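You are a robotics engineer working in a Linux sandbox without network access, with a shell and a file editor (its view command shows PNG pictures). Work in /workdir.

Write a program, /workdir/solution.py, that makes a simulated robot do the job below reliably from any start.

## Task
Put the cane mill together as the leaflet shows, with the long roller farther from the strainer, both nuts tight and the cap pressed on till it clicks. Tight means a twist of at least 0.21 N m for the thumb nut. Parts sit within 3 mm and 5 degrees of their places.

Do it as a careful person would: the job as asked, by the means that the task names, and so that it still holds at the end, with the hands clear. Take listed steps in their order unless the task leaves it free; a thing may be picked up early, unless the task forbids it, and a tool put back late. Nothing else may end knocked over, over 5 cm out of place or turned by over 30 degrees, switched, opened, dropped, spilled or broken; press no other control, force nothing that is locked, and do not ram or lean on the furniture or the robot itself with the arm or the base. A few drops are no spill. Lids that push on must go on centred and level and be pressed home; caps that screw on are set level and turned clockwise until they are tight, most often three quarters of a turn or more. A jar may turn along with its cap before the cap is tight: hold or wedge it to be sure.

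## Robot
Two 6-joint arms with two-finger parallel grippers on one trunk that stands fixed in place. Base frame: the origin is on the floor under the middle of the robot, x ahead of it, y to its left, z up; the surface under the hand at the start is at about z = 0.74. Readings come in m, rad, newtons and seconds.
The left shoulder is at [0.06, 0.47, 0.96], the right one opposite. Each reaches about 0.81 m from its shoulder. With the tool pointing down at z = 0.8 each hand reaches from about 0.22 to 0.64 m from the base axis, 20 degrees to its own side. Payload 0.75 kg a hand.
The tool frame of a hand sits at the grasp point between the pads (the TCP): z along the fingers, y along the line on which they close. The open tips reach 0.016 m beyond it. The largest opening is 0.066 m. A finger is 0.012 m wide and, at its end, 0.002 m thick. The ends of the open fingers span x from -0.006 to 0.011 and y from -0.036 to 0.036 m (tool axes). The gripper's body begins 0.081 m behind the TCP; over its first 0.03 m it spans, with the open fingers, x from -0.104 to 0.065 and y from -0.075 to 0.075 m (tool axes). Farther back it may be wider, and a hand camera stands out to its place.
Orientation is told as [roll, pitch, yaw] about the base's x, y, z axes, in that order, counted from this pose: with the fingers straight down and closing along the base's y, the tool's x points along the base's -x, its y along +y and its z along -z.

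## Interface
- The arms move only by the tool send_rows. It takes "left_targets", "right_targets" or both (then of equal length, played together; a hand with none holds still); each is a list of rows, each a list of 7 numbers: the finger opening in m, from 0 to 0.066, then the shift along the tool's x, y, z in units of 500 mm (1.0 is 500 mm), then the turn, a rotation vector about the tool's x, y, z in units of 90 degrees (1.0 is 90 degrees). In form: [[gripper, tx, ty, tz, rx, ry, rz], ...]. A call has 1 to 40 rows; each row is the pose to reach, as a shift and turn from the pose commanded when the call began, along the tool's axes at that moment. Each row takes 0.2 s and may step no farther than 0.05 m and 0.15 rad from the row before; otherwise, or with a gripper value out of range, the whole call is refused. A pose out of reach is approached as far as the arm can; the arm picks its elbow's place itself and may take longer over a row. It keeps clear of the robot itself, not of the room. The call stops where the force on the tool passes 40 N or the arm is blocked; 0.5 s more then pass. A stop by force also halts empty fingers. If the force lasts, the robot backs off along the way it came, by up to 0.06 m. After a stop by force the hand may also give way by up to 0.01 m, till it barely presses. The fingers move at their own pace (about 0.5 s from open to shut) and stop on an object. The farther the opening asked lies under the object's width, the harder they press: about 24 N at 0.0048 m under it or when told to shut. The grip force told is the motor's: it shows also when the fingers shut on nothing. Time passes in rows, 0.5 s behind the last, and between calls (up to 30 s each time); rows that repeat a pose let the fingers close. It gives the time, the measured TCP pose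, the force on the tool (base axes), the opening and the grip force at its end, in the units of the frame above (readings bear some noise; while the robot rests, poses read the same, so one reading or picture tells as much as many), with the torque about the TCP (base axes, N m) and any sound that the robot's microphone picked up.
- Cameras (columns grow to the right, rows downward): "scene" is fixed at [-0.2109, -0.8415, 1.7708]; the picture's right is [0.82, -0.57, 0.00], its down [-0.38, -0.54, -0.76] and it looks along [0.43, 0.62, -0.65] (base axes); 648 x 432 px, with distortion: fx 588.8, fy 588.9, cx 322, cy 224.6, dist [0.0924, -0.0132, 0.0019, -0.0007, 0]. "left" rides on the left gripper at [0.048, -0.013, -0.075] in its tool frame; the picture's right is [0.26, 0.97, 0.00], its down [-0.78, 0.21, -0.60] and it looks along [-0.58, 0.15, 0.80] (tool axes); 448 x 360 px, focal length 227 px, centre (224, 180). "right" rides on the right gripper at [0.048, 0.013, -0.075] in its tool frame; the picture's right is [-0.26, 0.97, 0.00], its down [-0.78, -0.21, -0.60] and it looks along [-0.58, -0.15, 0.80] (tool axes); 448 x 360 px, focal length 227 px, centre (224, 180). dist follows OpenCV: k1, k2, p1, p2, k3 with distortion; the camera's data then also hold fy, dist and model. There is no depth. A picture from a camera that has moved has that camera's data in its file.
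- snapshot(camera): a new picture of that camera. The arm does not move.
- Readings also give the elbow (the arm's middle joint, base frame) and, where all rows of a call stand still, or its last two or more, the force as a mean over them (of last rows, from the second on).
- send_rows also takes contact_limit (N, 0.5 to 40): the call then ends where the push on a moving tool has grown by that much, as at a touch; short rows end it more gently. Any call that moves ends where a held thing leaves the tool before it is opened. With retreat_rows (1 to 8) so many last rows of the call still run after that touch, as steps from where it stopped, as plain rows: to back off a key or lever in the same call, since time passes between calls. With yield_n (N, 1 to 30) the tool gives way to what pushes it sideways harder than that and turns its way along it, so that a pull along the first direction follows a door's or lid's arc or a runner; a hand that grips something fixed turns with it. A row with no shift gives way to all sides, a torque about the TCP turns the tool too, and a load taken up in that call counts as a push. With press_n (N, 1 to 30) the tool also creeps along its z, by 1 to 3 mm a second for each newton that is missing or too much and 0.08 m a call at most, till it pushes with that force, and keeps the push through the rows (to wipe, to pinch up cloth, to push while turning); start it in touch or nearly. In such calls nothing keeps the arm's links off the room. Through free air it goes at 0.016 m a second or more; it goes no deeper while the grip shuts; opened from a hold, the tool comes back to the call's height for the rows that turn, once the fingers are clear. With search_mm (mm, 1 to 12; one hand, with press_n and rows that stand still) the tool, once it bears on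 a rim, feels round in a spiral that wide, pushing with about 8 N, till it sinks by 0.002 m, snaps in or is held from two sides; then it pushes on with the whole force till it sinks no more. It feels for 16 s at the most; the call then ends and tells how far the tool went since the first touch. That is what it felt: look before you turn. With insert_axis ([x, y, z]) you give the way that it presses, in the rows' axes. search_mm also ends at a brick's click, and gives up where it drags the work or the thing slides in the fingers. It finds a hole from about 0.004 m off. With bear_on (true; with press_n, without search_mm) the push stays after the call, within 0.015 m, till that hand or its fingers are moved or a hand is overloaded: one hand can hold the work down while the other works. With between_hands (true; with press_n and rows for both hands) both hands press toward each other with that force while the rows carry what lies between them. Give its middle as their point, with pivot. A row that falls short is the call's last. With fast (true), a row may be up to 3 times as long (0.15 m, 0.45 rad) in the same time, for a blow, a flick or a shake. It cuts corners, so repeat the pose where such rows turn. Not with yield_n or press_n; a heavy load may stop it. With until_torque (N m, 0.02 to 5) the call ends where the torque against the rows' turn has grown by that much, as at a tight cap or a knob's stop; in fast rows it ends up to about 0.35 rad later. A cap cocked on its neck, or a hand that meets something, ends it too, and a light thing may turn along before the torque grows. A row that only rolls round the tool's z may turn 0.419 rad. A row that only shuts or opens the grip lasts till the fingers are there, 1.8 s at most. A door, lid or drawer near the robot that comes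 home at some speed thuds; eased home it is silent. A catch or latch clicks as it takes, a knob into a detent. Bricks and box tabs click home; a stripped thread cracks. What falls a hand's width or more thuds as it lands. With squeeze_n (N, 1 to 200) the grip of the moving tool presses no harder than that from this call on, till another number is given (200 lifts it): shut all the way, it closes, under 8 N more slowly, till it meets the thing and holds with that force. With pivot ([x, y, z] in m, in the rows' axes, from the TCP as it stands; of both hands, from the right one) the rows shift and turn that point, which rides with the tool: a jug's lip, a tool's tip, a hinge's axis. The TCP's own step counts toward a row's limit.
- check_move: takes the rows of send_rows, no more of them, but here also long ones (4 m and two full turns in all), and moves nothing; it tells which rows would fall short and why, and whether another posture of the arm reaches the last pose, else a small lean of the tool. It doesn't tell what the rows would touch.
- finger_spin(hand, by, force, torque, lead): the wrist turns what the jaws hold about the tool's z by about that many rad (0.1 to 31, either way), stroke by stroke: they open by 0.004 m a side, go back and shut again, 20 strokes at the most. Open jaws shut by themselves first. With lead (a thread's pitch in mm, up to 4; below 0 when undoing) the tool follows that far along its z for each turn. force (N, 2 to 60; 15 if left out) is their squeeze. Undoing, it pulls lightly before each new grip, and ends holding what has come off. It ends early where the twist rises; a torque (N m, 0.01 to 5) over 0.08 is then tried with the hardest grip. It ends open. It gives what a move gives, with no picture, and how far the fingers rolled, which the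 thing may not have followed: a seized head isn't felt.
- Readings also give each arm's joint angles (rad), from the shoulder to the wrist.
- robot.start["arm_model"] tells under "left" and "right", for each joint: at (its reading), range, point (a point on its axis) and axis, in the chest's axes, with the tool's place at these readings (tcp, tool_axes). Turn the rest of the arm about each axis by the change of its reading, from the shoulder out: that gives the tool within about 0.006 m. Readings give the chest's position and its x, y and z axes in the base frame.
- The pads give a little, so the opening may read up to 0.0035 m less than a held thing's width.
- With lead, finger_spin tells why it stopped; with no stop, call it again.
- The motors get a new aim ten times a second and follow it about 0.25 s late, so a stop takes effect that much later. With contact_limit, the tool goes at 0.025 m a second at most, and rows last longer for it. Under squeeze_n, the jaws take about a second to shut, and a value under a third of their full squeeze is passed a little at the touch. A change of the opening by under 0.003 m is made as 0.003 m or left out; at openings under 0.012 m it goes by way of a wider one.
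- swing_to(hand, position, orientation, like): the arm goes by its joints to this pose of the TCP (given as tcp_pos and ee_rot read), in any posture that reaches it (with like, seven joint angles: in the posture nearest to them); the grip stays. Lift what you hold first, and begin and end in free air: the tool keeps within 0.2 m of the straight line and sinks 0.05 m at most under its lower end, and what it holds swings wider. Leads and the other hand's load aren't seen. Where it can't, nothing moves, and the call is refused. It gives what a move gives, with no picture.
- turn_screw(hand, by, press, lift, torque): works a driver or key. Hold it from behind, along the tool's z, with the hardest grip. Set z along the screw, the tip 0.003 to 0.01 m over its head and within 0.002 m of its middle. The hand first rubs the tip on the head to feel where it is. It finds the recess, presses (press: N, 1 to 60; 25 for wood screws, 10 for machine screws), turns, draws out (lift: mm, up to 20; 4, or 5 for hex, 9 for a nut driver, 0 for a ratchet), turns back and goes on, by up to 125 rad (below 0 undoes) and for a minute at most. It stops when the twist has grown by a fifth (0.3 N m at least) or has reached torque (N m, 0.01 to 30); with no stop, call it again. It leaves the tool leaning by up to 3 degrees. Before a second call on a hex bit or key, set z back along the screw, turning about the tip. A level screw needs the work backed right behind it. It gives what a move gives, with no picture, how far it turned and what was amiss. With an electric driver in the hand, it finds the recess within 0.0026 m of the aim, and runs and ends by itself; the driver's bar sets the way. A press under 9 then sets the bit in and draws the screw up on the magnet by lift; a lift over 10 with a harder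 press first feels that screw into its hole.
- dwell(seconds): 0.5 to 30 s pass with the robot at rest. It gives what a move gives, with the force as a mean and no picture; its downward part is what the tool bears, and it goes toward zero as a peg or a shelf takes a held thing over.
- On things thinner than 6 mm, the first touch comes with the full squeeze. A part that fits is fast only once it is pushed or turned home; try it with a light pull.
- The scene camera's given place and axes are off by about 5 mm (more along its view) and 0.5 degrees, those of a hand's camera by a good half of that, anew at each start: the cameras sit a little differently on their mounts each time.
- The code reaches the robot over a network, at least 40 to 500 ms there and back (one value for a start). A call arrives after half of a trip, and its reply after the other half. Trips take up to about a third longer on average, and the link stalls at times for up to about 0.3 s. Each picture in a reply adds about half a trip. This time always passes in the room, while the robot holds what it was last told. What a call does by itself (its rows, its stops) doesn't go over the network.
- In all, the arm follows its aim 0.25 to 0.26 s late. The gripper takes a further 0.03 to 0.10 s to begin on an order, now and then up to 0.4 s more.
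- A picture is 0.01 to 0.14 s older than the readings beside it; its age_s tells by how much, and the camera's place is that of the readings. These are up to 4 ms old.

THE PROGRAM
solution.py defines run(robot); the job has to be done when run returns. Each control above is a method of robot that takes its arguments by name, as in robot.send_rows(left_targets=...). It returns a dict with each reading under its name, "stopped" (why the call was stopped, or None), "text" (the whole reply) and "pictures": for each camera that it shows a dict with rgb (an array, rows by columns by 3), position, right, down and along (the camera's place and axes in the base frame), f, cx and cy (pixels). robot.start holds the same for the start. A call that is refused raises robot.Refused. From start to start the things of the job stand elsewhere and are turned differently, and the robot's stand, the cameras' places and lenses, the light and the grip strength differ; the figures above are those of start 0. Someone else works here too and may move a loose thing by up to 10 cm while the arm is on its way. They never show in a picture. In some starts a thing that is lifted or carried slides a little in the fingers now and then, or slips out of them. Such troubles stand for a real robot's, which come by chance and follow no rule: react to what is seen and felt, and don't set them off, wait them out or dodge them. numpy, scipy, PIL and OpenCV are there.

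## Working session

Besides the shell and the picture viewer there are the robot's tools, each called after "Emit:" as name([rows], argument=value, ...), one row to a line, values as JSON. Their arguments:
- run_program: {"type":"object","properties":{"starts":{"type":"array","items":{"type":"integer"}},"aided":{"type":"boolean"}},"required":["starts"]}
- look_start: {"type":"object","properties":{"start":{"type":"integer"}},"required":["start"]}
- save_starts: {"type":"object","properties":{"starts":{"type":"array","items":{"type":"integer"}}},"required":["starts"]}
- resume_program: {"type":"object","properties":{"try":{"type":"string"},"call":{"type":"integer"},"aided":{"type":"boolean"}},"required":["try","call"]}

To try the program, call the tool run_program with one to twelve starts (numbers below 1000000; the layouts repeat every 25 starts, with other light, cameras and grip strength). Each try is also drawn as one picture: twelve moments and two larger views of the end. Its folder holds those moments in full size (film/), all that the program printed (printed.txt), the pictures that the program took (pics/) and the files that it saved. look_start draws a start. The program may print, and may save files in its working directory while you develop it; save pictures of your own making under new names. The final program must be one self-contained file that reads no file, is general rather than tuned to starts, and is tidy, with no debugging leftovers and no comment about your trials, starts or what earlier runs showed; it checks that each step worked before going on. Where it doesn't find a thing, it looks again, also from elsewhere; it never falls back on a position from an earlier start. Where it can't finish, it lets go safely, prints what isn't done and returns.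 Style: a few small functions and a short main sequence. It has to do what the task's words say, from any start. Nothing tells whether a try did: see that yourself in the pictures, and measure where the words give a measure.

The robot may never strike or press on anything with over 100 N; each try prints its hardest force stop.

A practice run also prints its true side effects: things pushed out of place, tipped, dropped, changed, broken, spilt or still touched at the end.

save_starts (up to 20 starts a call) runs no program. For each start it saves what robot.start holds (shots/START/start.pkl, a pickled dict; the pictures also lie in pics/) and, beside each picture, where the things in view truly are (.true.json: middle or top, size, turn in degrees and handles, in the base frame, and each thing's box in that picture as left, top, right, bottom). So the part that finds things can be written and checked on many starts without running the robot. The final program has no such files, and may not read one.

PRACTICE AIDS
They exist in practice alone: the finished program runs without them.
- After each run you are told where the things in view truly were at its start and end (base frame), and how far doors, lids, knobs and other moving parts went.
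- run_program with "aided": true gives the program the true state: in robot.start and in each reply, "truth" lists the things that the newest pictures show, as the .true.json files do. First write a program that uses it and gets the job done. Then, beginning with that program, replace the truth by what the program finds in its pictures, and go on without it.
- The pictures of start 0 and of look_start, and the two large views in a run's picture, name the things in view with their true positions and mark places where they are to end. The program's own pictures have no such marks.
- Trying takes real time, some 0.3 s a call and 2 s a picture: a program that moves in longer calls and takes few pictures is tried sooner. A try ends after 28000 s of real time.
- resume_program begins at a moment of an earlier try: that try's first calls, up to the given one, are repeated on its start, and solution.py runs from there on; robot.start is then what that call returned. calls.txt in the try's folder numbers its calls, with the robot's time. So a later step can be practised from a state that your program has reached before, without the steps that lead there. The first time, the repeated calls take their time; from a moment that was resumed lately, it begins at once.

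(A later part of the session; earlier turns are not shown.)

Emit:
run_program(starts=[319,344,312,313,311,318,321,324,300,301,303,304], aided=true)

```text
start 319: the program ran to its end; ended at 1454 s after 477 calls; force stops 0; side effects: none; picture: runs/050_start319/film.png
truly, at the start (base frame, m): bronze bush middle [0.359, 0.262, 0.75], turned 82.0 degrees; bronze bush middle [0.396, 0.337, 0.75], turned 129.0 degrees; bronze bush middle [0.533, -0.463, 0.75], turned -27.0 degrees; bronze bush middle [0.36, -0.289, 0.75], turned 138.0 degrees; juice strainer middle [0.394, -0.033, 0.76], turned -154.0 degrees; feed guide middle [0.417, 0.2, 0.78], turned 95.0 degrees; long roller middle [0.493, 0.247, 0.818], turned -138.0 degrees; mill gear middle [0.682, -0.334, 0.751], turned 50.0 degrees; short roller middle [0.682, 0.091, 0.804], turned -53.0 degrees; mill gear middle [0.449, -0.297, 0.751], turned -138.0 degrees; mill bridge middle [0.53, 0.25, 0.745], turned -93.0 degrees; mill crank middle [0.581, -0.184, 0.769], turned -24.0 degrees; thumb nut middle [0.51, 0.4, 0.748], turned -107.0 degrees; thumb nut middle [0.481, -0.196, 0.748], turned 4.0 degrees; shaft cap middle [0.393, -0.158, 0.748], turned 172.0 degrees; cane mill base middle [0.552, 0.0, 0.82], turned -90.0 degrees
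truly, at the end (base frame, m): bronze bush middle [0.359, 0.262, 0.75], turned 82.0 degrees; bronze bush middle [0.396, 0.337, 0.75], turned 129.0 degrees; juice strainer middle [0.513, -0.072, 0.792], turned 168.0 degrees; feed guide middle [0.509, 0.0, 0.824], turned -91.0 degrees; long roller middle [0.558, 0.026, 0.868], turned 131.0 degrees; mill gear middle [0.682, -0.334, 0.751], turned 50.0 degrees; short roller middle [0.558, -0.028, 0.854], turned -166.0 degrees; mill gear middle [0.449, -0.297, 0.751], turned -138.0 degrees; mill bridge middle [0.53, 0.25, 0.745], turned -93.0 degrees; mill crank middle [0.581, -0.184, 0.769], turned -24.0 degrees; thumb nut middle [0.51, 0.4, 0.748], turned -107.0 degrees; thumb nut middle [0.481, -0.196, 0.748], turned 4.0 degrees; shaft cap middle [0.393, -0.158, 0.748], turned 172.0 degrees
bush: stopped in row 5 (right hand): the held thing left the tool; the commanded pose is now the measured one
bush: stopped in row 6 (left hand): the held thing left the tool; the commanded pose is now the measured one
bridge: no bridge is within reach
bridge: no bridge is within reach
bridge: no bridge is within reach
bridge: no bridge is within reach
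bridge: no bridge is within reach
bridge: no bridge is within reach
bridge: no bridge is within reach
bridge: no bridge is within reach
left ['bridge', 'bush', 'bush', 'nut', 'nut', 'gear', 'gear', 'crank', 'cap']
calls 477 real s 1779 cpu 204

start 344: the program ran to its end; ended at 2689 s after 939 calls; force stops 0; side effects: none; picture: runs/050_start344/film.png
truly, at the start (base frame, m): bronze bush middle [0.359, 0.262, 0.75], turned 82.0 degrees; bronze bush middle [0.396, 0.337, 0.75], turned 129.0 degrees; bronze bush middle [0.533, -0.463, 0.75], turned -27.0 degrees; bronze bush middle [0.36, -0.289, 0.75], turned 138.0 degrees; juice strainer middle [0.394, -0.033, 0.76], turned -154.0 degrees; feed guide middle [0.417, 0.2, 0.78], turned 95.0 degrees; long roller middle [0.493, 0.247, 0.818], turned -138.0 degrees; mill gear middle [0.682, -0.334, 0.751], turned 50.0 degrees; short roller middle [0.682, 0.091, 0.804], turned -53.0 degrees; mill gear middle [0.449, -0.297, 0.751], turned -138.0 degrees; mill bridge middle [0.53, 0.25, 0.745], turned -93.0 degrees; mill crank middle [0.581, -0.184, 0.769], turned -24.0 degrees; thumb nut middle [0.51, 0.4, 0.748], turned -107.0 degrees; thumb nut middle [0.481, -0.196, 0.748], turned 4.0 degrees; shaft cap middle [0.393, -0.158, 0.748], turned 172.0 degrees; cane mill base middle [0.552, 0.0, 0.82], turned -90.0 degrees
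truly, at the end (base frame, m): bronze bush middle [0.55, -0.039, 0.886], turned -1.0 degrees; bronze bush middle [0.559, 0.014, 0.885], turned -8.0 degrees; juice strainer middle [0.499, -0.076, 0.792], turned -166.0 degrees; feed guide middle [0.505, -0.006, 0.824], turned -99.0 degrees; long roller middle [0.559, 0.014, 0.868], turned 125.0 degrees; mill gear middle [0.55, -0.04, 0.914], turned 92.0 degrees; short roller middle [0.55, -0.04, 0.854], turned 2.0 degrees; mill gear middle [0.559, 0.014, 0.908], turned -55.0 degrees; mill bridge middle [0.554, -0.012, 0.881], turned -99.0 degrees; mill crank middle [0.581, -0.184, 0.769], turned -24.0 degrees; thumb nut middle [0.568, 0.078, 0.895], turned 76.0 degrees; thumb nut middle [0.541, -0.104, 0.895], turned -40.0 degrees; shaft cap middle [0.393, -0.158, 0.748], turned 172.0 degrees
strainer: the strainer is not where it was
bridge: the bridge does not go down
gear: stopped in row 6 (right hand): the held thing left the tool; the commanded pose is now the measured one
INJECTED wrong mesh
time up at gear
calls 939 real s 5150 cpu 217

start 312: the program ran to its end; ended at 2477 s after 934 calls; force stops 0; side effects: none; picture: runs/050_start312/film.png
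truly, at the start (base frame, m): bronze bush middle [0.282, 0.433, 0.75], turned -29.0 degrees; bronze bush middle [0.278, 0.107, 0.75], turned -126.0 degrees; bronze bush middle [0.289, 0.301, 0.75], turned 165.0 degrees; bronze bush middle [0.283, -0.185, 0.75], turned -18.0 degrees; juice strainer middle [0.247, 0.006, 0.76], turned -114.0 degrees; feed guide middle [0.636, 0.052, 0.78], turned -47.0 degrees; long roller middle [0.672, 0.144, 0.818], turned 131.0 degrees; mill gear middle [0.38, -0.173, 0.751], turned -106.0 degrees; short roller middle [0.356, 0.21, 0.775], turned 92.0 degrees; mill gear middle [0.271, -0.308, 0.751], turned -30.0 degrees; mill bridge middle [0.365, 0.275, 0.745], turned -90.0 degrees; mill crank middle [0.526, -0.091, 0.769], turned 88.0 degrees; thumb nut middle [0.284, 0.363, 0.748], turned -42.0 degrees; thumb nut middle [0.394, -0.291, 0.748], turned -3.0 degrees; shaft cap middle [0.235, -0.077, 0.748], turned 155.0 degrees; cane mill base middle [0.402, 0.0, 0.82], turned -90.0 degrees
truly, at the end (base frame, m): juice strainer middle [0.374, -0.071, 0.792], turned 35.0 degrees; feed guide middle [0.371, 0.0, 0.824], turned -90.0 degrees; long roller middle [0.42, 0.027, 0.868], turned 12.0 degrees; mill gear middle [0.42, -0.027, 0.907], turned -178.0 degrees; short roller middle [0.42, -0.027, 0.854], turned -88.0 degrees; mill gear middle [0.421, 0.028, 0.907], turned -168.0 degrees; mill bridge middle [0.42, 0.0, 0.881], turned -90.0 degrees; mill crank middle [0.409, 0.08, 0.945], turned 102.0 degrees; thumb nut middle [0.42, -0.092, 0.895], turned 36.0 degrees; thumb nut middle [0.42, 0.092, 0.895], turned 46.0 degrees; shaft cap middle [0.42, 0.027, 0.944], turned -160.0 degrees; roller holder middle [0.488,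 0.279, 0.752], turned -92.0 degrees
INJECTED wrong mesh
gear: the gear sticks too high
left []
calls 934 real s 4695 cpu 188

start 313: the program ran to its end; ended at 2528 s after 886 calls; force stops 0; side effects: none; picture: runs/050_start313/film.png
truly, at the start (base frame, m): bronze bush middle [0.237, 0.193, 0.75], turned 46.0 degrees; bronze bush middle [0.589, 0.075, 0.75], turned 92.0 degrees; bronze bush middle [0.41, 0.105, 0.75], turned -16.0 degrees; bronze bush middle [0.469, -0.537, 0.75], turned 16.0 degrees; juice strainer middle [0.355, -0.396, 0.76], turned 123.0 degrees; feed guide middle [0.611, -0.006, 0.78], turned -150.0 degrees; long roller middle [0.318, 0.289, 0.818], turned 62.0 degrees; mill gear middle [0.567, -0.247, 0.751], turned -64.0 degrees; short roller middle [0.454, 0.29, 0.804], turned 71.0 degrees; mill gear middle [0.376, -0.256, 0.751], turned -17.0 degrees; mill bridge middle [0.419, 0.254, 0.745], turned -82.0 degrees; mill crank middle [0.49, -0.419, 0.769], turned 27.0 degrees; thumb nut middle [0.316, 0.377, 0.748], turned -7.0 degrees; thumb nut middle [0.29, -0.413, 0.748], turned 115.0 degrees; shaft cap middle [0.325, -0.012, 0.748], turned -6.0 degrees; cane mill base middle [0.452, -0.05, 0.82], turned -90.0 degrees
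truly, at the end (base frame, m): bronze bush middle [0.47, -0.023, 0.886], turned 143.0 degrees; bronze bush middle [0.47, -0.077, 0.886], turned 5.0 degrees; juice strainer middle [0.423, -0.122, 0.792], turned -148.0 degrees; feed guide middle [0.42, -0.05, 0.824], turned -90.0 degrees; long roller middle [0.47, -0.023, 0.868], turned 156.0 degrees; mill gear middle [0.47, -0.023, 0.907], turned -24.0 degrees; short roller middle [0.47, -0.077, 0.854], turned -79.0 degrees; mill gear middle [0.47, -0.077, 0.907], turned 100.0 degrees; mill bridge middle [0.47, -0.05, 0.881], turned -90.0 degrees; mill crank middle [0.49, -0.419, 0.769], turned 27.0 degrees; thumb nut middle [0.47, 0.042, 0.895], turned -139.0 degrees; thumb nut middle [0.47, -0.142, 0.895], turned -140.0 degrees; shaft cap middle [0.325, -0.012, 0.748], turned -6.0 degrees
time up at gear
calls 886 real s 5135 cpu 141

start 311: the program ran to its end; ended at 2612 s after 921 calls; force stops 0; side effects: none; picture: runs/050_start311/film.png
truly, at the start (base frame, m): bronze bush middle [0.315, 0.272, 0.75], turned 30.0 degrees; bronze bush middle [0.387, 0.196, 0.75], turned -56.0 degrees; bronze bush middle [0.342, 0.113, 0.75], turned -145.0 degrees; bronze bush middle [0.364, -0.328, 0.75], turned 94.0 degrees; juice strainer middle [0.497, 0.104, 0.76], turned 175.0 degrees; feed guide middle [0.34, -0.121, 0.78], turned 106.0 degrees; long roller middle [0.546, 0.042, 0.787], turned 166.0 degrees; mill gear middle [0.647, -0.217, 0.751], turned 63.0 degrees; short roller middle [0.664, -0.038, 0.804], turned -11.0 degrees; mill gear middle [0.492, -0.346, 0.751], turned -4.0 degrees; mill bridge middle [0.492, 0.311, 0.745], turned -85.0 degrees; mill crank middle [0.444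, -0.433, 0.769], turned -175.0 degrees; thumb nut middle [0.415, 0.31, 0.748], turned 85.0 degrees; thumb nut middle [0.342, -0.449, 0.748], turned 98.0 degrees; shaft cap middle [0.299, -0.354, 0.748], turned 110.0 degrees; cane mill base middle [0.502, -0.1, 0.82], turned -90.0 degrees
truly, at the end (base frame, m): juice strainer middle [0.473, -0.171, 0.792], turned 72.0 degrees; feed guide middle [0.471, -0.1, 0.824], turned -90.0 degrees; long roller middle [0.52, -0.073, 0.868], turned 154.0 degrees; mill gear middle [0.52, -0.127, 0.907], turned 11.0 degrees; short roller middle [0.52, -0.127, 0.854], turned 13.0 degrees; mill gear middle [0.52, -0.073, 0.907], turned -116.0 degrees; mill bridge middle [0.52, -0.101, 0.881], turned -90.0 degrees; mill crank middle [0.569, -0.096, 0.945], turned -26.0 degrees; thumb nut middle [0.52, -0.192, 0.895], turned 72.0 degrees; thumb nut middle [0.52, -0.008, 0.895], turned 155.0 degrees; shaft cap middle [0.299, -0.354, 0.748], turned 110.0 degrees
time up at cap
calls 921 real s 5129 cpu 247

start 318: the program ran to its end; ended at 3263 s after 978 calls; force stops 0; side effects: none; picture: runs/050_start318/film.png
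truly, at the start (base frame, m): bronze bush middle [0.335, 0.042, 0.75], turned -138.0 degrees; bronze bush middle [0.29, 0.152, 0.75], turned 3.0 degrees; bronze bush middle [0.333, -0.249, 0.75], turned -143.0 degrees; bronze bush middle [0.266, -0.143, 0.75], turned 54.0 degrees; juice strainer middle [0.614, -0.025, 0.76], turned -110.0 degrees; feed guide middle [0.586, -0.179, 0.78], turned 55.0 degrees; long roller middle [0.535, 0.393, 0.764], turned 6.0 degrees; mill gear middle [0.547, -0.334, 0.751], turned 91.0 degrees; short roller middle [0.593, 0.035, 0.764], turned -172.0 degrees; mill gear middle [0.422, -0.314, 0.751], turned -162.0 degrees; mill bridge middle [0.398, 0.277, 0.745], turned -78.0 degrees; mill crank middle [0.35, -0.473, 0.769], turned 122.0 degrees; thumb nut middle [0.271, -0.021, 0.748], turned 49.0 degrees; thumb nut middle [0.329, -0.124, 0.748], turned -108.0 degrees; cane mill base middle [0.452, -0.1, 0.82], turned -90.0 degrees; roller holder middle [0.579, 0.205, 0.752], turned -83.0 degrees
truly, at the end (base frame, m): bronze bush middle [0.469, -0.128, 0.886], turned -31.0 degrees; bronze bush middle [0.469, -0.073, 0.885], turned -36.0 degrees; juice strainer middle [0.423, -0.173, 0.792], turned 115.0 degrees; feed guide middle [0.421, -0.101, 0.824], turned -90.0 degrees; long roller middle [0.47, -0.073, 0.868], turned 53.0 degrees; mill gear middle [0.547, -0.334, 0.751], turned 91.0 degrees; short roller middle [0.469, -0.128, 0.854], turned -166.0 degrees; mill gear middle [0.422, -0.314, 0.751], turned -162.0 degrees; mill bridge middle [0.469, -0.101, 0.881], turned -90.0 degrees; mill crank middle [0.35, -0.473, 0.769], turned 122.0 degrees; thumb nut middle [0.47, -0.008, 0.895], turned -98.0 degrees; thumb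 nut middle [0.47, -0.192, 0.895], turned -135.0 degrees; shaft cap middle [0.46, -0.518, 0.748], turned 55.0 degrees
short roller: the short roller is not where it was
bridge: the bridge is not where it was
time up at gear
calls 978 real s 5439 cpu 353

start 321: the program ran to its end; ended at 2560 s after 871 calls; force stops 0; side effects: none; picture: runs/050_start321/film.png
truly, at the start (base frame, m): bronze bush middle [0.482, 0.169, 0.75], turned 112.0 degrees; bronze bush middle [0.319, 0.222, 0.75], turned 69.0 degrees; bronze bush middle [0.33, -0.452, 0.75], turned -26.0 degrees; bronze bush middle [0.322, -0.119, 0.75], turned 73.0 degrees; juice strainer middle [0.364, -0.013, 0.76], turned 124.0 degrees; feed guide middle [0.367, 0.143, 0.78], turned 66.0 degrees; long roller middle [0.511, 0.283, 0.764], turned -109.0 degrees; mill gear middle [0.444, -0.348, 0.751], turned 6.0 degrees; short roller middle [0.399, 0.251, 0.804], turned 104.0 degrees; mill gear middle [0.345, -0.35, 0.751], turned -53.0 degrees; mill bridge middle [0.57, 0.403, 0.745], turned -130.0 degrees; mill crank middle [0.592, -0.246, 0.769], turned -171.0 degrees; thumb nut middle [0.391, 0.351, 0.748], turned 163.0 degrees; thumb nut middle [0.517, -0.339, 0.748], turned 169.0 degrees; shaft cap middle [0.453, -0.243, 0.748], turned 62.0 degrees; cane mill base middle [0.502, -0.05, 0.82], turned -90.0 degrees
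truly, at the end (base frame, m): bronze bush middle [0.52, -0.022, 0.886], turned 177.0 degrees; bronze bush middle [0.52, -0.076, 0.885], turned 141.0 degrees; juice strainer middle [0.474, -0.123, 0.792], turned 109.0 degrees; feed guide middle [0.471, -0.05, 0.824], turned -91.0 degrees; long roller middle [0.52, -0.022, 0.868], turned -23.0 degrees; mill gear middle [0.52, -0.077, 0.907], turned -54.0 degrees; short roller middle [0.52, -0.077, 0.854], turned 37.0 degrees; mill gear middle [0.52, -0.022, 0.907], turned 67.0 degrees; mill bridge middle [0.52, -0.05, 0.881], turned -90.0 degrees; mill crank middle [0.47, -0.001, 0.945], turned 157.0 degrees; thumb nut middle [0.52, 0.042, 0.895], turned -50.0 degrees; thumb nut middle [0.52, -0.142, 0.895], turned -178.0 degrees; shaft cap middle [0.453, -0.243, 0.748], turned 62.0 degrees
bush: the bush is not where it was
time up at cap
calls 871 real s 5112 cpu 199

start 324: the program ran to its end; ended at 2407 s after 843 calls; force stops 0; side effects: none; picture: runs/050_start324/film.png
truly, at the start (base frame, m): bronze bush middle [0.469, 0.152, 0.75], turned 174.0 degrees; bronze bush middle [0.439, 0.244, 0.75], turned 104.0 degrees; bronze bush middle [0.467, -0.397, 0.75], turned -139.0 degrees; bronze bush middle [0.338, -0.34, 0.75], turned 21.0 degrees; juice strainer middle [0.647, -0.1, 0.76], turned 149.0 degrees; feed guide middle [0.45, 0.366, 0.78], turned -89.0 degrees; long roller middle [0.546, 0.103, 0.783], turned -77.0 degrees; mill gear middle [0.578, -0.363, 0.751], turned 10.0 degrees; short roller middle [0.317, 0.271, 0.804], turned 56.0 degrees; mill gear middle [0.342, -0.438, 0.751], turned -159.0 degrees; mill bridge middle [0.682, 0.119, 0.745], turned -108.0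 degrees; mill crank middle [0.486, -0.274, 0.769], turned 115.0 degrees; thumb nut middle [0.367, -0.01, 0.748], turned 110.0 degrees; thumb nut middle [0.342, -0.128, 0.748], turned -35.0 degrees; shaft cap middle [0.673, -0.386, 0.748], turned -159.0 degrees; cane mill base middle [0.502, -0.05, 0.82], turned -90.0 degrees
truly, at the end (base frame, m): bronze bush middle [0.519, -0.077, 0.886], turned 168.0 degrees; bronze bush middle [0.519, -0.023, 0.886], turned -5.0 degrees; juice strainer middle [0.474, -0.121, 0.792], turned 48.0 degrees; feed guide middle [0.47, -0.051, 0.824], turned -90.0 degrees; long roller middle [0.52, -0.023, 0.868], turned -48.0 degrees; mill gear middle [0.519, -0.077, 0.907], turned 34.0 degrees; short roller middle [0.52, -0.078, 0.854], turned -56.0 degrees; mill gear middle [0.52, -0.023, 0.907], turned 132.0 degrees; mill bridge middle [0.519, -0.05, 0.881], turned 90.0 degrees; mill crank middle [0.484, 0.017, 0.945], turned 131.0 degrees; thumb nut middle [0.52, -0.142, 0.895], turned 67.0 degrees; thumb nut middle [0.52, 0.042, 0.895], turned -20.0 degrees; shaft cap middle [0.52, -0.023, 0.944], turned -106.0 degrees; roller holder middle [0.544, 0.277, 0.752], turned -87.0 degrees
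left []
calls 843 real s 4455 cpu 151

start 300: the program ran to its end; ended at 2312 s after 882 calls; force stops 0; side effects: none; picture: runs/050_start300/film.png
truly, at the start (base frame, m): bronze bush middle [0.279, 0.368, 0.75], turned 166.0 degrees; bronze bush middle [0.26, 0.181, 0.75], turned 149.0 degrees; bronze bush middle [0.309, 0.099, 0.75], turned -133.0 degrees; bronze bush middle [0.314, -0.17, 0.75], turned 37.0 degrees; juice strainer middle [0.602, 0.102, 0.76], turned 83.0 degrees; feed guide middle [0.264, -0.047, 0.78], turned -53.0 degrees; long roller middle [0.364, 0.448, 0.818], turned 58.0 degrees; mill gear middle [0.473, -0.22, 0.751], turned 153.0 degrees; short roller middle [0.476, 0.466, 0.804], turned -76.0 degrees; mill gear middle [0.312, -0.312, 0.751], turned -151.0 degrees; mill bridge middle [0.447, 0.295, 0.745], turned -90.0 degrees; mill crank middle [0.483, -0.418, 0.769], turned -38.0 degrees; thumb nut middle [0.35, 0.249, 0.748], turned -100.0 degrees; thumb nut middle [0.598, -0.006, 0.748], turned -81.0 degrees; shaft cap middle [0.482, -0.304, 0.748], turned 124.0 degrees; cane mill base middle [0.452, 0.0, 0.82], turned -90.0 degrees
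truly, at the end (base frame, m): bronze bush middle [0.47, -0.027, 0.886], turned -142.0 degrees; bronze bush middle [0.47, 0.027, 0.886], turned 90.0 degrees; juice strainer middle [0.424, -0.073, 0.792], turned 92.0 degrees; feed guide middle [0.42, 0.0, 0.824], turned -90.0 degrees; long roller middle [0.471, 0.027, 0.868], turned 108.0 degrees; mill gear middle [0.471, 0.028, 0.907], turned 108.0 degrees; short roller middle [0.47, -0.027, 0.854], turned 118.0 degrees; mill gear middle [0.47, -0.028, 0.907], turned 118.0 degrees; mill bridge middle [0.47, 0.0, 0.881], turned -90.0 degrees; mill crank middle [0.454, 0.078, 0.945], turned 108.0 degrees; thumb nut middle [0.47, 0.092, 0.895], turned 165.0 degrees; thumb nut middle [0.47, -0.092, 0.895], turned 168.0 degrees; shaft cap middle [0.471, 0.027, 0.944], turned 10.0 degrees; roller holder middle [0.53, 0.275, 0.752], turned -90.0 degrees
strainer: the strainer is not where it was
nut: stopped in row 6 (right hand): the held thing left the tool; the commanded pose is now the measured one
left []
calls 882 real s 3960 cpu 144

start 301: the program ran to its end; ended at 2624 s after 933 calls; force stops 0; side effects: none; picture: runs/050_start301/film.png
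truly, at the start (base frame, m): bronze bush middle [0.405, -0.153, 0.75], turned -21.0 degrees; bronze bush middle [0.348, 0.16, 0.75], turned -15.0 degrees; bronze bush middle [0.349, -0.108, 0.75], turned -161.0 degrees; bronze bush middle [0.349, -0.165, 0.75], turned -8.0 degrees; juice strainer middle [0.337, -0.023, 0.76], turned -158.0 degrees; feed guide middle [0.355, 0.056, 0.78], turned 176.0 degrees; long roller middle [0.412, 0.306, 0.818], turned -33.0 degrees; mill gear middle [0.662, -0.142, 0.751], turned 153.0 degrees; short roller middle [0.634, 0.138, 0.804], turned -169.0 degrees; mill gear middle [0.659, -0.269, 0.751], turned 125.0 degrees; mill bridge middle [0.421, 0.437, 0.745], turned 162.0 degrees; mill crank middle [0.331, -0.307, 0.769], turned -68.0 degrees; thumb nut middle [0.408, 0.225, 0.748], turned 14.0 degrees; thumb nut middle [0.581, -0.351, 0.748], turned -102.0 degrees; shaft cap middle [0.525, -0.296, 0.748], turned 61.0 degrees; cane mill base middle [0.502, 0.0, 0.82], turned -90.0 degrees
truly, at the end (base frame, m): bronze bush middle [0.521, 0.027, 0.885], turned -162.0 degrees; juice strainer middle [0.475, -0.072, 0.792], turned 174.0 degrees; feed guide middle [0.471, 0.0, 0.824], turned -91.0 degrees; long roller middle [0.521, 0.027, 0.868], turned 68.0 degrees; mill gear middle [0.521, 0.028, 0.907], turned 157.0 degrees; short roller middle [0.52, -0.027, 0.854], turned -110.0 degrees; mill gear middle [0.521, -0.027, 0.907], turned 160.0 degrees; mill bridge middle [0.521, 0.0, 0.881], turned -90.0 degrees; mill crank middle [0.472, 0.048, 0.945], turned 158.0 degrees; thumb nut middle [0.52, 0.092, 0.895], turned 128.0 degrees; thumb nut middle [0.52, -0.092, 0.895], turned -115.0 degrees; shaft cap middle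 [0.521, 0.027, 0.944], turned -19.0 degrees
bush: stopped in row 7 (right hand): the held thing left the tool; the commanded pose is now the measured one
left []
calls 933 real s 5149 cpu 135

start 303: the program ran to its end; ended at 2165 s after 812 calls; force stops 0; side effects: none; picture: runs/050_start303/film.png
truly, at the start (base frame, m): bronze bush middle [0.309, -0.106, 0.75], turned -4.0 degrees; bronze bush middle [0.313, 0.203, 0.75], turned 179.0 degrees; bronze bush middle [0.454, -0.206, 0.75], turned 18.0 degrees; bronze bush middle [0.366, -0.332, 0.75], turned 105.0 degrees; juice strainer middle [0.632, -0.037, 0.76], turned -81.0 degrees; feed guide middle [0.334, 0.021, 0.78], turned 117.0 degrees; long roller middle [0.688, 0.222, 0.818], turned -78.0 degrees; mill gear middle [0.636, -0.383, 0.751], turned 107.0 degrees; short roller middle [0.404, 0.386, 0.804], turned 83.0 degrees; mill gear middle [0.331, -0.202, 0.751], turned 69.0 degrees; mill bridge middle [0.393, 0.194, 0.745], turned -95.0 degrees; mill crank middle [0.53, -0.297, 0.769], turned 90.0 degrees; thumb nut middle [0.3, 0.346, 0.748], turned -176.0 degrees; thumb nut middle [0.314, -0.296, 0.748], turned -171.0 degrees; shaft cap middle [0.584, -0.481, 0.748], turned -50.0 degrees; cane mill base middle [0.502, -0.05, 0.82], turned -90.0 degrees
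truly, at the end (base frame, m): juice strainer middle [0.474, -0.123, 0.792], turned 172.0 degrees; feed guide middle [0.47, -0.05, 0.824], turned -90.0 degrees; mill gear middle [0.52, -0.024, 0.907], turned 107.0 degrees; short roller middle [0.519, -0.078, 0.854], turned -61.0 degrees; mill gear middle [0.519, -0.078, 0.907], turned -60.0 degrees; mill bridge middle [0.52, -0.051, 0.881], turned -90.0 degrees; mill crank middle [0.468, -0.04, 0.945], turned -163.0 degrees; thumb nut middle [0.52, -0.142, 0.895], turned 52.0 degrees; shaft cap middle [0.519, -0.024, 0.944], turned -115.0 degrees
left []
calls 812 real s 4080 cpu 113

start 304: the program ran to its end; ended at 2253 s after 847 calls; force stops 0; side effects: none; picture: runs/050_start304/film.png
truly, at the start (base frame, m): bronze bush middle [0.317, 0.341, 0.75], turned 76.0 degrees; bronze bush middle [0.253, 0.279, 0.75], turned -90.0 degrees; bronze bush middle [0.562, -0.161, 0.75], turned -128.0 degrees; bronze bush middle [0.42, -0.213, 0.75], turned -6.0 degrees; juice strainer middle [0.307, -0.262, 0.76], turned 177.0 degrees; feed guide middle [0.304, 0.128, 0.78], turned -166.0 degrees; long roller middle [0.324, 0.274, 0.818], turned 180.0 degrees; mill gear middle [0.628, -0.011, 0.751], turned 165.0 degrees; short roller middle [0.362, 0.43, 0.804], turned -6.0 degrees; mill gear middle [0.523, -0.439, 0.751], turned -78.0 degrees; mill bridge middle [0.394, 0.258, 0.745], turned -93.0 degrees; mill crank middle [0.499, -0.285, 0.769], turned 84.0 degrees; thumb nut middle [0.263, 0.023, 0.748], turned 54.0 degrees; thumb nut middle [0.655, -0.246, 0.748], turned 3.0 degrees; shaft cap middle [0.4, -0.264, 0.748], turned 20.0 degrees; cane mill base middle [0.452,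 0.0, 0.82], turned -90.0 degrees
truly, at the end (base frame, m): bronze bush middle [0.47, 0.026, 0.885], turned -71.0 degrees; bronze bush middle [0.47, -0.027, 0.886], turned -11.0 degrees; juice strainer middle [0.424, -0.071, 0.792], turned -150.0 degrees; feed guide middle [0.421, 0.0, 0.824], turned -91.0 degrees; long roller middle [0.47, 0.026, 0.868], turned -118.0 degrees; mill gear middle [0.47, -0.027, 0.907], turned 163.0 degrees; short roller middle [0.47, -0.027, 0.854], turned 73.0 degrees; mill gear middle [0.47, 0.027, 0.907], turned -118.0 degrees; mill bridge middle [0.47, 0.0, 0.881], turned -90.0 degrees; mill crank middle [0.517, 0.001, 0.945], turned -28.0 degrees; thumb nut middle [0.47, 0.092, 0.895], turned 105.0 degrees; thumb nut middle [0.47, -0.092, 0.895], turned -46.0 degrees; shaft cap middle [0.47, 0.026, 0.944], turned -107.0 degrees; roller holder middle [0.53, 0.275, 0.752], turned -90.0 degrees
nut: the nut is not in its seat
left []
calls 847 real s 4193 cpu 122
```

```bash
cd /workdir; touch /tmp/m2/stop; ls /tmp/m2/*.txt | wc -l; grep -l FAILED /tmp/m2/*.txt | wc -l; grep -h "^##" /tmp/m2/*.txt | grep -i "FAILED\|Trace" | sed 's/survey.*missing \[\]//; s/sim.*//' | tr '\n' ';'; echo; grep -n "DRAG\|pull\|recheck\|SETBACK\|STOPPED" runs/050_start319/dbg.txt runs/050_start344/dbg.txt | cut -d/ -f2- | cut -c10-150 | sed 's/dbg.txt:[0-9]*://' | head -70
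```

```text
0
0

319/111 ===== DRAG right [-807.3 -590.2    0. ] score 1.87 53
319/118   pull 8.0 [-4.8 -1.6  0.5] 17.6 
319/119   pull 16.0 [-12.3  -3.8   1.3] 17.6 
319/120   pull 24.0 [-19.9  -6.5   2. ] 17.6 
319/121   pull 32.0 [-27.9  -8.9   3.1] 17.6 
319/122 STOPPED stopped in row 5 (right hand): the held thing left the tool; the commanded pose is now the measured one ['stopped 
319/122 SETBACK stopped in row 5 (right hand): the held thing left the tool; the commanded pose is now the measured one
319/139  recheck mill [ -6.3  -5.4   0.    0.4  -1.3 -65. ] f 0.57 1832
319/139 ===== DRAG left [-794.1  607.8    0. ] score 1.79 53
319/148   pull 8.0 [-5.8  2.1  1. ] 17.6 
319/149   pull 16.0 [-12.6   4.8   1.5] 17.6 
319/150   pull 24.0 [-20.6   8.2   2.7] 17.6 
319/151 STOPPED stopped in row 6 (left hand): the held thing left the tool; the commanded pose is now the measured one ['stopped i
319/151 SETBACK stopped in row 6 (left hand): the held thing left the tool; the commanded pose is now the measured one
319/167  recheck mill [-5.4  3.9 -1.4 -2.3  0.1 62.5] f 0.61 1802
319/365 SETBACK no bridge is within reach
319/379  recheck mill [-0.5  0.6 -0.7  3.   3.5 -4.5] f 0.55 2634
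319/379 SETBACK no bridge is within reach
319/395  recheck mill [-0.6  0.6 -0.1  1.8  4.6 -4.8] f 0.51 2836
319/395 SETBACK no bridge is within reach
319/411  recheck mill [-0.9  0.7 -0.5  3.9  4.5 -1.3] f 0.49 2769
319/411 SETBACK no bridge is within reach
319/427  recheck mill [-0.4  1.   0.5  2.1  2.6 -4.3] f 0.50 2494
319/427 SETBACK no bridge is within reach
319/443  recheck mill [-0.9  0.2 -1.2  0.9  7.5 -2.1] f 0.51 2878
319/443 SETBACK no bridge is within reach
319/459  recheck mill [-0.4  0.1 -1.5  0.4  3.9 -2. ] f 0.56 2669
319/459 SETBACK no bridge is within reach
319/475  recheck mill [ 0.2  0.  -1.6 -0.5 -1.3 -8.5] f 0.52 2413
319/475 SETBACK no bridge is within reach
344/80 ===== DRAG right [-806.8 -590.8    0. ] score 1.87 53
344/88   pull 8.0 [-5.1 -2.1  0.4] 17.8 
344/89   pull 16.0 [-12.3  -4.5   0.6] 17.8 
344/90   pull 24.0 [-20.1  -7.2   0.8] 17.8 
344/91   pull 32.0 [-27.9 -10.5   1.2] 17.8 
344/92   pull 37.3 [-32.4 -12.1   1.4] 17.8 
344/110  recheck mill [  1.1  -0.6  -0.8   3.6  -0.6 -32.6] f 0.66 1982
344/197 SETBACK the strainer is not where it was
344/213  recheck mill [-0.1 -0.5 -0.4  0.4  0.5 -1.2] f 0.73 1885
344/433 SETBACK the bridge does not go down
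344/453  recheck mill [-0.2  0.2 -0.4  0.  -2.6 -0.9] f 0.62 3192
344/851 STOPPED stopped in row 6 (right hand): the held thing left the tool; the commanded pose is now the measured one ['stopped
344/851 SETBACK stopped in row 6 (right hand): the held thing left the tool; the commanded pose is now the measured one
344/868  recheck mill [-0.2  0.1  0.1  1.3  0.5 -5.4] f 0.70 875touch: cannot touch '/tmp/m2/stop': No such file or directory
ls: cannot access '/tmp/m2/*.txt': No such file or directory
grep: /tmp/m2/*.txt: No such file or directory
grep: /tmp/m2/*.txt: No such file or directory
```

```bash
cd /workdir; cat src/o_main.py; ls runs | tail -5
```

```text
# ---------------------------------------------------------------- the job

MOST_ACTIONS, MOST_SETBACKS = 20, 7
DRAG, POST_GRIP = 0.034, Grip((0, 0, 58), 17.8, (35, 41, 47, 53), range(0, 360, 15), depth=8)


def dragged(mill, post, shift):
    """Where the mill slides and turns to when one of its posts is pulled along."""
    lever = mill[:3, :3] @ post[:3, 3]
    return moved(mill, 0.6 * shift, 0.4 * np.cross(lever, shift) / (lever @ lever))


def draw_nearer(cell):
    """Pulls the bare mill by a post a little toward the shoulder on whose side there is more room."""
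    terrain, neighbours, choices = cell.terrain(), Terrain(cell.fixtures + [part.shape for part in cell.parts]), []
    for arm in cell.arms:
        post = pose([0, np.sign(arm.shoulder[1]) * POST_Y * MM, 0])
        way, tools = -arm.outward(cell.mill @ post), post @ POST_GRIP.tools
        room = neighbours.gaps(apply(dragged(cell.mill, post, DRAG * way), edge_points(loft(TRAY, [(1, 15), (1, 20)]), 30))).min()
        scores = merits(arm, terrain, cell.mill @ tools, 0.04, 0.06, 0.6) - 0.5 * (cell.mill @ tools)[:, :3, 2] @ way
        choices.append((scores.max() + 60 * min(room, 0.015), arm, tools[scores.argmax()], post, way))
    _, arm, tool, post, way = max(choices, key=lambda choice: choice[0])
    P('===== DRAG', arm.side, mm(way), 'score %.2f' % _, round(180 - np.degrees(tilt_of(tool))))  # dbg
    cell.use(arm)
    cell.travel(arm, raised(cell.mill @ tool, 0.06), terrain)
    grasp = cell.sight_mill(arm.look(), cell.mill) @ tool
    arm.glide(raised(grasp, 0.012), 0.04)
    arm.nudge(grasp)
    arm.grip(0, 4)
    start, pull, done = arm.tool, 0.0, 0.0
    while DRAG - done > 0.004 and pull < done + 0.035 and arm.width > 0.014:
        pull += min(DRAG - done, 0.008)
        arm.glide(moved(start, pull * way), step=0.002, free=False)
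        done = (apply(arm.tool, PAD) - apply(start, PAD)) @ way
        P('  pull', mm(pull), mm(apply(arm.tool, PAD) - apply(start, PAD)), mm(arm.width), extra(arm.reply))  # dbg
    cell.mill = dragged(cell.mill, post, done * way)
    arm.relax()
    arm.grip(0.04)
    arm.follow(arm.column(arm.q)[1:4])
    look_about(cell, cell.mill[:3, 3])


def rehearse(cell, plan):
    """Where the hand sees the mill before it takes a part that will hide the seat."""
    if plan.part.kind != "bridge" and not (plan.part.kind in KEYED and cell.setbacks >= 1):
        return cell.mill
    cell.travel(plan.arm, raised(plan.goal @ plan.tool, plan.seat.gates[0] + 0.01 * (plan.part.kind in KEYED)), cell.terrain())
    seen = cell.sight_mill(view := plan.arm.look(), cell.mill)
    cell.sight_shafts(view, seen)
    return seen


def carry(cell, plan):
    """Takes a part to its seat, or to a spot on the way there."""
    P('=====', plan.part.kind, plan.arm.side, 'seat' if plan.seat else 'RELAY', 'score %.2f' % plan.score, 'w', mm(plan.grip.width), 'from', mm(plan.start[:3, 3]), 'tilts', [round(180 - np.degrees(tilt_of(T @ plan.tool))) for T in (plan.start, plan.goal)], 't', plan.arm.reply['time_s'])  # dbg
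    cell.use(plan.arm)
    seen = rehearse(cell, plan) if plan.seat else None
    hold = take(cell, plan)
    if hold and plan.seat:
        Insertion(hold, plan.seat, seen).run()
    elif hold:
        hold.put_down(turns_of(plan.part.kind, plan.goal))


def secure(cell, part):
    if part.kind == "nut":
        Tightening(cell, part).run()
    elif part.kind in ("bush", "crank", "cap"):
        press_home(cell, part)
    else:
        check_seated(cell, part)


def back_away(arm, terrain):
    """Shifts a low hand whose body has little room to where it has most, lest it rise under the bridge."""
    tools = np.array([moved(arm.tool, [*shift, 0]) for shift in [(0, 0), *0.02 * polygon(12)]])
    gaps = terrain.clearance(tools, BODY_BALLS)
    if arm.tool[2, 3] < TABLE_Z + 0.06 and gaps[0] < min(0.01, gaps.max() - 0.005):
        P(' back away', mm(gaps[0]), mm(gaps.max()))  # dbg
        arm.glide(tools[gaps.argmax()])


def free_hand(cell):
    """Puts down what is still in the fingers, or forgets what has left them."""
    arm = cell.busy
    if cell.hold and cell.hold.firm and cell.hold.fumbles < 2:
        arm.wanted, cell.hold.meant, cell.hold.fumbles = arm.q, arm.tool, cell.hold.fumbles + 1
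        cell.hold.put_down()
    elif cell.hold:
        cell.lose(cell.hold.part)
        arm.burden, cell.hold = 0.0, None
    if arm.opening == 0:
        arm.grip(min(arm.width + 0.01, OPEN))
    arm.relax()
    if cell.seated("bridge"):
        back_away(arm, cell.terrain())


def recover(cell, seat):
    """Looks where things went wrong. A part that has fallen into its seat counts as put there."""
    place = cell.busy.tool[:3, 3]
    free_hand(cell)
    look_about(cell, place, None if cell.occupant(seat) else seat)
    for part in [part for part in cell.loose(seat.kind) if not (part.amiss or cell.occupant(seat))]:
        T = min(cell.goals(seat), key=lambda goal: np.linalg.norm(difference(goal, part.pose)))
        gap = difference(part.pose, T)
        if np.linalg.norm(gap[:2]) < 0.004 and gap[2] < (0.016 if seat.kind in (*PRESSES, "nut") else 0.003) and np.linalg.norm(gap[3:5]) < 0.25:
            part.pose, part.seat = T, seat


def advance(cell, seat):
    """Does the next thing toward filling a seat. Tells when it is done."""
    if cell.area is None:
        survey(cell)
    elif cell.jolted:
        check_strainer(cell)
    elif part := cell.occupant(seat):
        secure(cell, part)
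        return True
    elif seat is SEATS[0] and cell.setbacks < 3 and np.linalg.norm(cell.mill[:3, 3] - cell.first_place) < 0.025 and too_far(cell):
        cell.setbacks += 0.75
        draw_nearer(cell)
    elif cell.loose(seat.kind):
        carry(cell, plan_ahead(cell, seat) or choose(cell, seat))
    else:
        identify(cell, sum((look_round(cell, arm) for arm in cell.arms), []), seat)
        if not cell.loose(seat.kind):
            raise Setback(f"the {seat.kind} is nowhere to be seen")
    return False


def fill(cell, seat):
    """Tells whether the seat got filled."""
    cell.setbacks, troubled = 0, False
    for _ in range(MOST_ACTIONS):
        try:
            if troubled and cell.area is not None:
                recover(cell, seat)
            troubled = False
            if advance(cell, seat):
                return True
        except Exception as trouble:
            print(f"{seat.kind}: {trouble}")
            P('SETBACK', trouble if isinstance(trouble, Setback) else traceback.format_exc().replace(chr(10), '|'))  # dbg
            cell.setbacks, troubled = cell.setbacks + 1, True
            if cell.setbacks > MOST_SETBACKS:
                break
    return False


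def withdraw(cell):
    for _ in range(4):
        try:
            free_hand(cell)
            return cell.park(cell.busy)
        except Exception as trouble:
            print(f"withdrawing: {trouble}")


def run(robot):
    cell = Cell(robot)
    while cell.left and fill(cell, cell.left[0]):
        cell.left.pop(0)
    withdraw(cell)
    print("Not done: " + ", ".join(seat.kind for seat in cell.left) if cell.left else "The mill is put together.")
050_start318
050_start319
050_start321
050_start324
050_start344
```

```bash
cd /workdir; grep -n "def too_far" -A32 src/*.py | cut -c1-220; grep -n "DRAG" -A14 runs/050_start319/dbg.txt | cut -c1-200 | head -70; grep -n "first_place\|class Cell" src/*.py
```

```text
src/g_plan.py:210:def too_far(cell):
src/g_plan.py-211-    """Whether the mill stands so far off that the bridge could not be set on it."""
src/g_plan.py-212-    turn, seat = next((index, seat) for index, seat in enumerate(SEATS) if seat.kind == "bridge")
src/g_plan.py-213-    return foreseen_merit(cell, turn, seat.kind, raised(cell.goals(seat), seat.drop), seat.rise) < 0.92
src/g_plan.py-214-
src/g_plan.py-215-
src/g_plan.py-216-def plan_ahead(cell, seat):
src/g_plan.py-217-    """While the mill is still low, a carry that fetches a part out from behind it."""
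src/g_plan.py-218-    parts = [part for part in cell.parts if seat is SEATS[0] and cell.setbacks < 4 and shut_in(cell, part)]
src/g_plan.py-219-    return best_of(plan_relay(cell, part, next(seat for seat in SEATS[5:] if seat.kind == part.kind)) for part in parts)
src/g_plan.py-220-
src/g_plan.py-221-
src/g_plan.py-222-def choose(cell, seat):
src/g_plan.py-223-    """The best next carry toward filling a seat. A part that has fallen into the mill goes first; one that is in the way is moved."""
src/g_plan.py-224-    loose = cell.loose(seat.kind)
src/g_plan.py-225-    for parts in ([part for part in loose if cell.on_mill(part)], loose):
src/g_plan.py-226-        plan = best_of(plan_direct(cell, part, seat) for part in parts)
src/g_plan.py-227-        if not plan or plan.score < 0.7 * 0.5 ** plan.part.stopovers:
src/g_plan.py-228-            plan = best_of([plan] + [plan_relay(cell, part, seat) for part in parts])
src/g_plan.py-229-        if plan:
src/g_plan.py-230-            return plan
src/g_plan.py-231-    raise Setback(f"no {seat.kind} is within reach")
29:111 ===== DRAG right [-807.3 -590.2    0. ] score 1.87 53
30-111  travel risk 2.0 31 5
31-118   pull 8.0 [-4.8 -1.6  0.5] 17.6 
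32-119   pull 16.0 [-12.3  -3.8   1.3] 17.6 
33-120   pull 24.0 [-19.9  -6.5   2. ] 17.6 
34-121   pull 32.0 [-27.9  -8.9   3.1] 17.6 
35-122 STOPPED stopped in row 5 (right hand): the held thing left the tool; the commanded pose is now the measured one ['stopped in row 5 (right hand): the held thing left the tool; the commanded pose
36-122 SETBACK stopped in row 5 (right hand): the held thing left the tool; the commanded pose is now the measured one
37-139  recheck mill [ -6.3  -5.4   0.    0.4  -1.3 -65. ] f 0.57 1832
38-139 #ck 0 real 581
39:139 ===== DRAG left [-794.1  607.8    0. ] score 1.79 53
40-141  travel risk 2.0 20 5
41-148   pull 8.0 [-5.8  2.1  1. ] 17.6 
42-149   pull 16.0 [-12.6   4.8   1.5] 17.6 
43-150   pull 24.0 [-20.6   8.2   2.7] 17.6 
44-151 STOPPED stopped in row 6 (left hand): the held thing left the tool; the commanded pose is now the measured one ['stopped in row 6 (left hand): the held thing left the tool; the commanded pose i
45-151 SETBACK stopped in row 6 (left hand): the held thing left the tool; the commanded pose is now the measured one
46-167  recheck mill [-5.4  3.9 -1.4 -2.3  0.1 62.5] f 0.61 1802
47-167 #ck 0 real 661
48-167 ===== bush right seat score 1.77 w 31.5 from [ 527.7 -468.7  739.2] tilts [41, 41] t 478.2
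49-169  travel risk 0.2 40 1
50-173  see [ 1.2 -0.4  0.  -1.1  2.4  8.6] f 0.80
51-175  see [-0.  -0.2 -0.7  2.8 -0.  -1.5] f 0.75
52-177  grasp err [-0.5  0.1 -0.4 -4.1  7.7  2.9]
53-177   TRUTH [0.533, -0.463, 0.75] -27.0 0 [0.74, 0.759]
src/i_cell.py:54:class Cell:
src/i_cell.py:60:        self.mill, self.first_place, self.table, self.area, self.parts, self.fixtures = None, None, None, None, [], []
src/l_survey.py:111:    cell.first_place = cell.mill[:3, 3]
src/o_main.py:122:    elif seat is SEATS[0] and cell.setbacks < 3 and np.linalg.norm(cell.mill[:3, 3] - cell.first_place) < 0.025 and too_far(cell):
```

```bash
cd /workdir; for s in 313 318; do echo == $s; grep -n "=====\|SETBACK" runs/050_start$s/dbg.txt | cut -c1-170; done; cat dev/t38.py
```

```text
== 313
21:78 ===== bush right seat score 1.59 w 31.5 from [ 457.7 -544.3  739.2] tilts [10, 10] t 169.5
65:148 ===== bush left seat score 1.41 w 31.5 from [586.4  65.4 739.6] tilts [35, 35] t 247.5
90:184 ===== strainer right seat score 1.56 w 12.0 from [ 346.9 -402.2  738.7] tilts [20, 20] t 414.4
110:207 ===== short roller left seat score 1.42 w 47.5 from [455.2 283.5 740.5] tilts [35, 35] t 488.8
133:238 ===== long roller left seat score 1.07 w 15.6 from [319.4 282.8 740. ] tilts [28, 28] t 611.7
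167:282 ===== guide right RELAY score 0.58 w 4.0 from [606.7 -13.7 739.3] tilts [41, 41] t 540.9
179:303 ===== guide right seat score 0.78 w 52.0 from [ 516.9 -321.7  740. ] tilts [60, 60] t 820.9
255:405 ===== bridge left seat score 0.96 w 48.0 from [419.9 247.1 739.9] tilts [41, 41] t 774.7
329:514 ===== bush left seat score 1.49 w 31.5 from [236.7 189.  739.7] tilts [35, 35] t 1452.7
383:574 ===== bush left seat score 1.18 w 31.5 from [408.6  98.5 739.9] tilts [47, 47] t 1606.3
424:610 ===== nut left seat score 1.52 w 30.0 from [318.6 371.7 739.2] tilts [20, 20] t 1684.3
482:716 ===== nut right seat score 1.59 w 30.0 from [ 280.7 -417.1  739.2] tilts [10, 10] t 1152.8
539:812 ===== gear right seat score 1.55 w 26.0 from [ 560.  -255.1  739.7] tilts [20, 20] t 2344.3
574:847 ===== gear right seat score 1.59 w 26.0 from [ 368.6 -262.3  741. ] tilts [10, 10] t 2418.5
578:851 ===== gear right seat score 1.62 w 26.0 from [ 367.9 -261.7  739.6] tilts [10, 10] t 2437.4
== 318
29:110 ===== bush right seat score 1.59 w 31.5 from [335.1  42.3 740.8] tilts [10, 10] t 191.0
56:144 ===== bush right seat score 1.59 w 31.5 from [ 331.8 -248.2  740.6] tilts [10, 10] t 470.6
83:178 ===== strainer right seat score 1.16 w 12.0 from [613.9 -25.1 739.2] tilts [41, 41] t 555.5
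107:203 ===== short roller left RELAY score 0.52 w 47.5 from [597.5  -1.2 762.4] tilts [46, 48] t 398.6
110:209 SETBACK the short roller is not where it was
129:287 ===== short roller left RELAY score 0.81 w 47.5 from [563.6 103.4 762.3] tilts [35, 30] t 753.8
154:353 ===== short roller left seat score 1.20 w 47.5 from [512.7 151.9 761.2] tilts [15, 75] t 1202.7
215:448 ===== long roller left RELAY score 0.60 w 47.5 from [542.3 315.6 761.5] tilts [35, 60] t 1568.2
231:469 ===== long roller left seat score 1.02 w 15.6 from [491.3 310.3 740. ] tilts [41, 41] t 1663.3
269:522 ===== guide right RELAY score 0.61 w 20.1 from [ 586.2 -181.3  738.9] tilts [9, 10] t 1601.3
282:543 ===== guide right seat score 0.82 w 52.0 from [ 578.9 -230.   740. ] tilts [20, 20] t 1909.3
303:567 ===== bridge left RELAY score 0.00 w 48.0 from [398.5 276.7 739.7] tilts [0, 0] t 1861.1
306:573 SETBACK the bridge is not where it was
311:588 ===== bridge left RELAY score 0.00 w 33.0 from [467.9 324.7 737.3] tilts [1, 0] t 2040.3
326:606 ===== bridge right RELAY score 0.61 w 48.0 from [356.7 129.4 740. ] tilts [41, 41] t 1983.0
338:625 ===== bridge right seat score 1.41 w 48.0 from [ 585.1 -501.5  740. ] tilts [10, 10] t 2162.7
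370:661 ===== bush right seat score 1.58 w 31.5 from [ 265.6 -141.8  739.9] tilts [10, 10] t 2242.4
424:709 ===== bush right seat score 1.51 w 31.5 from [289.9 153.5 739.8] tilts [28, 28] t 2351.5
464:746 ===== nut right seat score 1.56 w 30.0 from [270.3 -20.2 740.9] tilts [20, 20] t 2429.0
530:882 ===== nut right seat score 1.59 w 30.0 from [ 327.5 -124.3  740.6] tilts [10, 10] t 2537.8
import sys; sys.argv=sys.argv[:1]
exec(open('/workdir/dev/mock.py').read().split("if __name__")[0])
cell=start(19); world(cell,19)
turn, seat = next((index, seat) for index, seat in enumerate(SEATS) if seat.kind == "bridge")
cell.fixtures=[]
for x,y in ((.42,-.1),(.42,0),(.42,.2),(.47,0),(.47,-.1),(.52,0),(.523,0),(.527,0),(.52,.05),(.52,-.1),(.57,.05),(.57,.1)):
    cell.mill=pose([x,y,TABLE_Z]); print(x,y,'%.2f'%foreseen_merit(cell, turn, seat.kind, raised(cell.goals(seat), seat.drop), seat.rise),end='; ')
```

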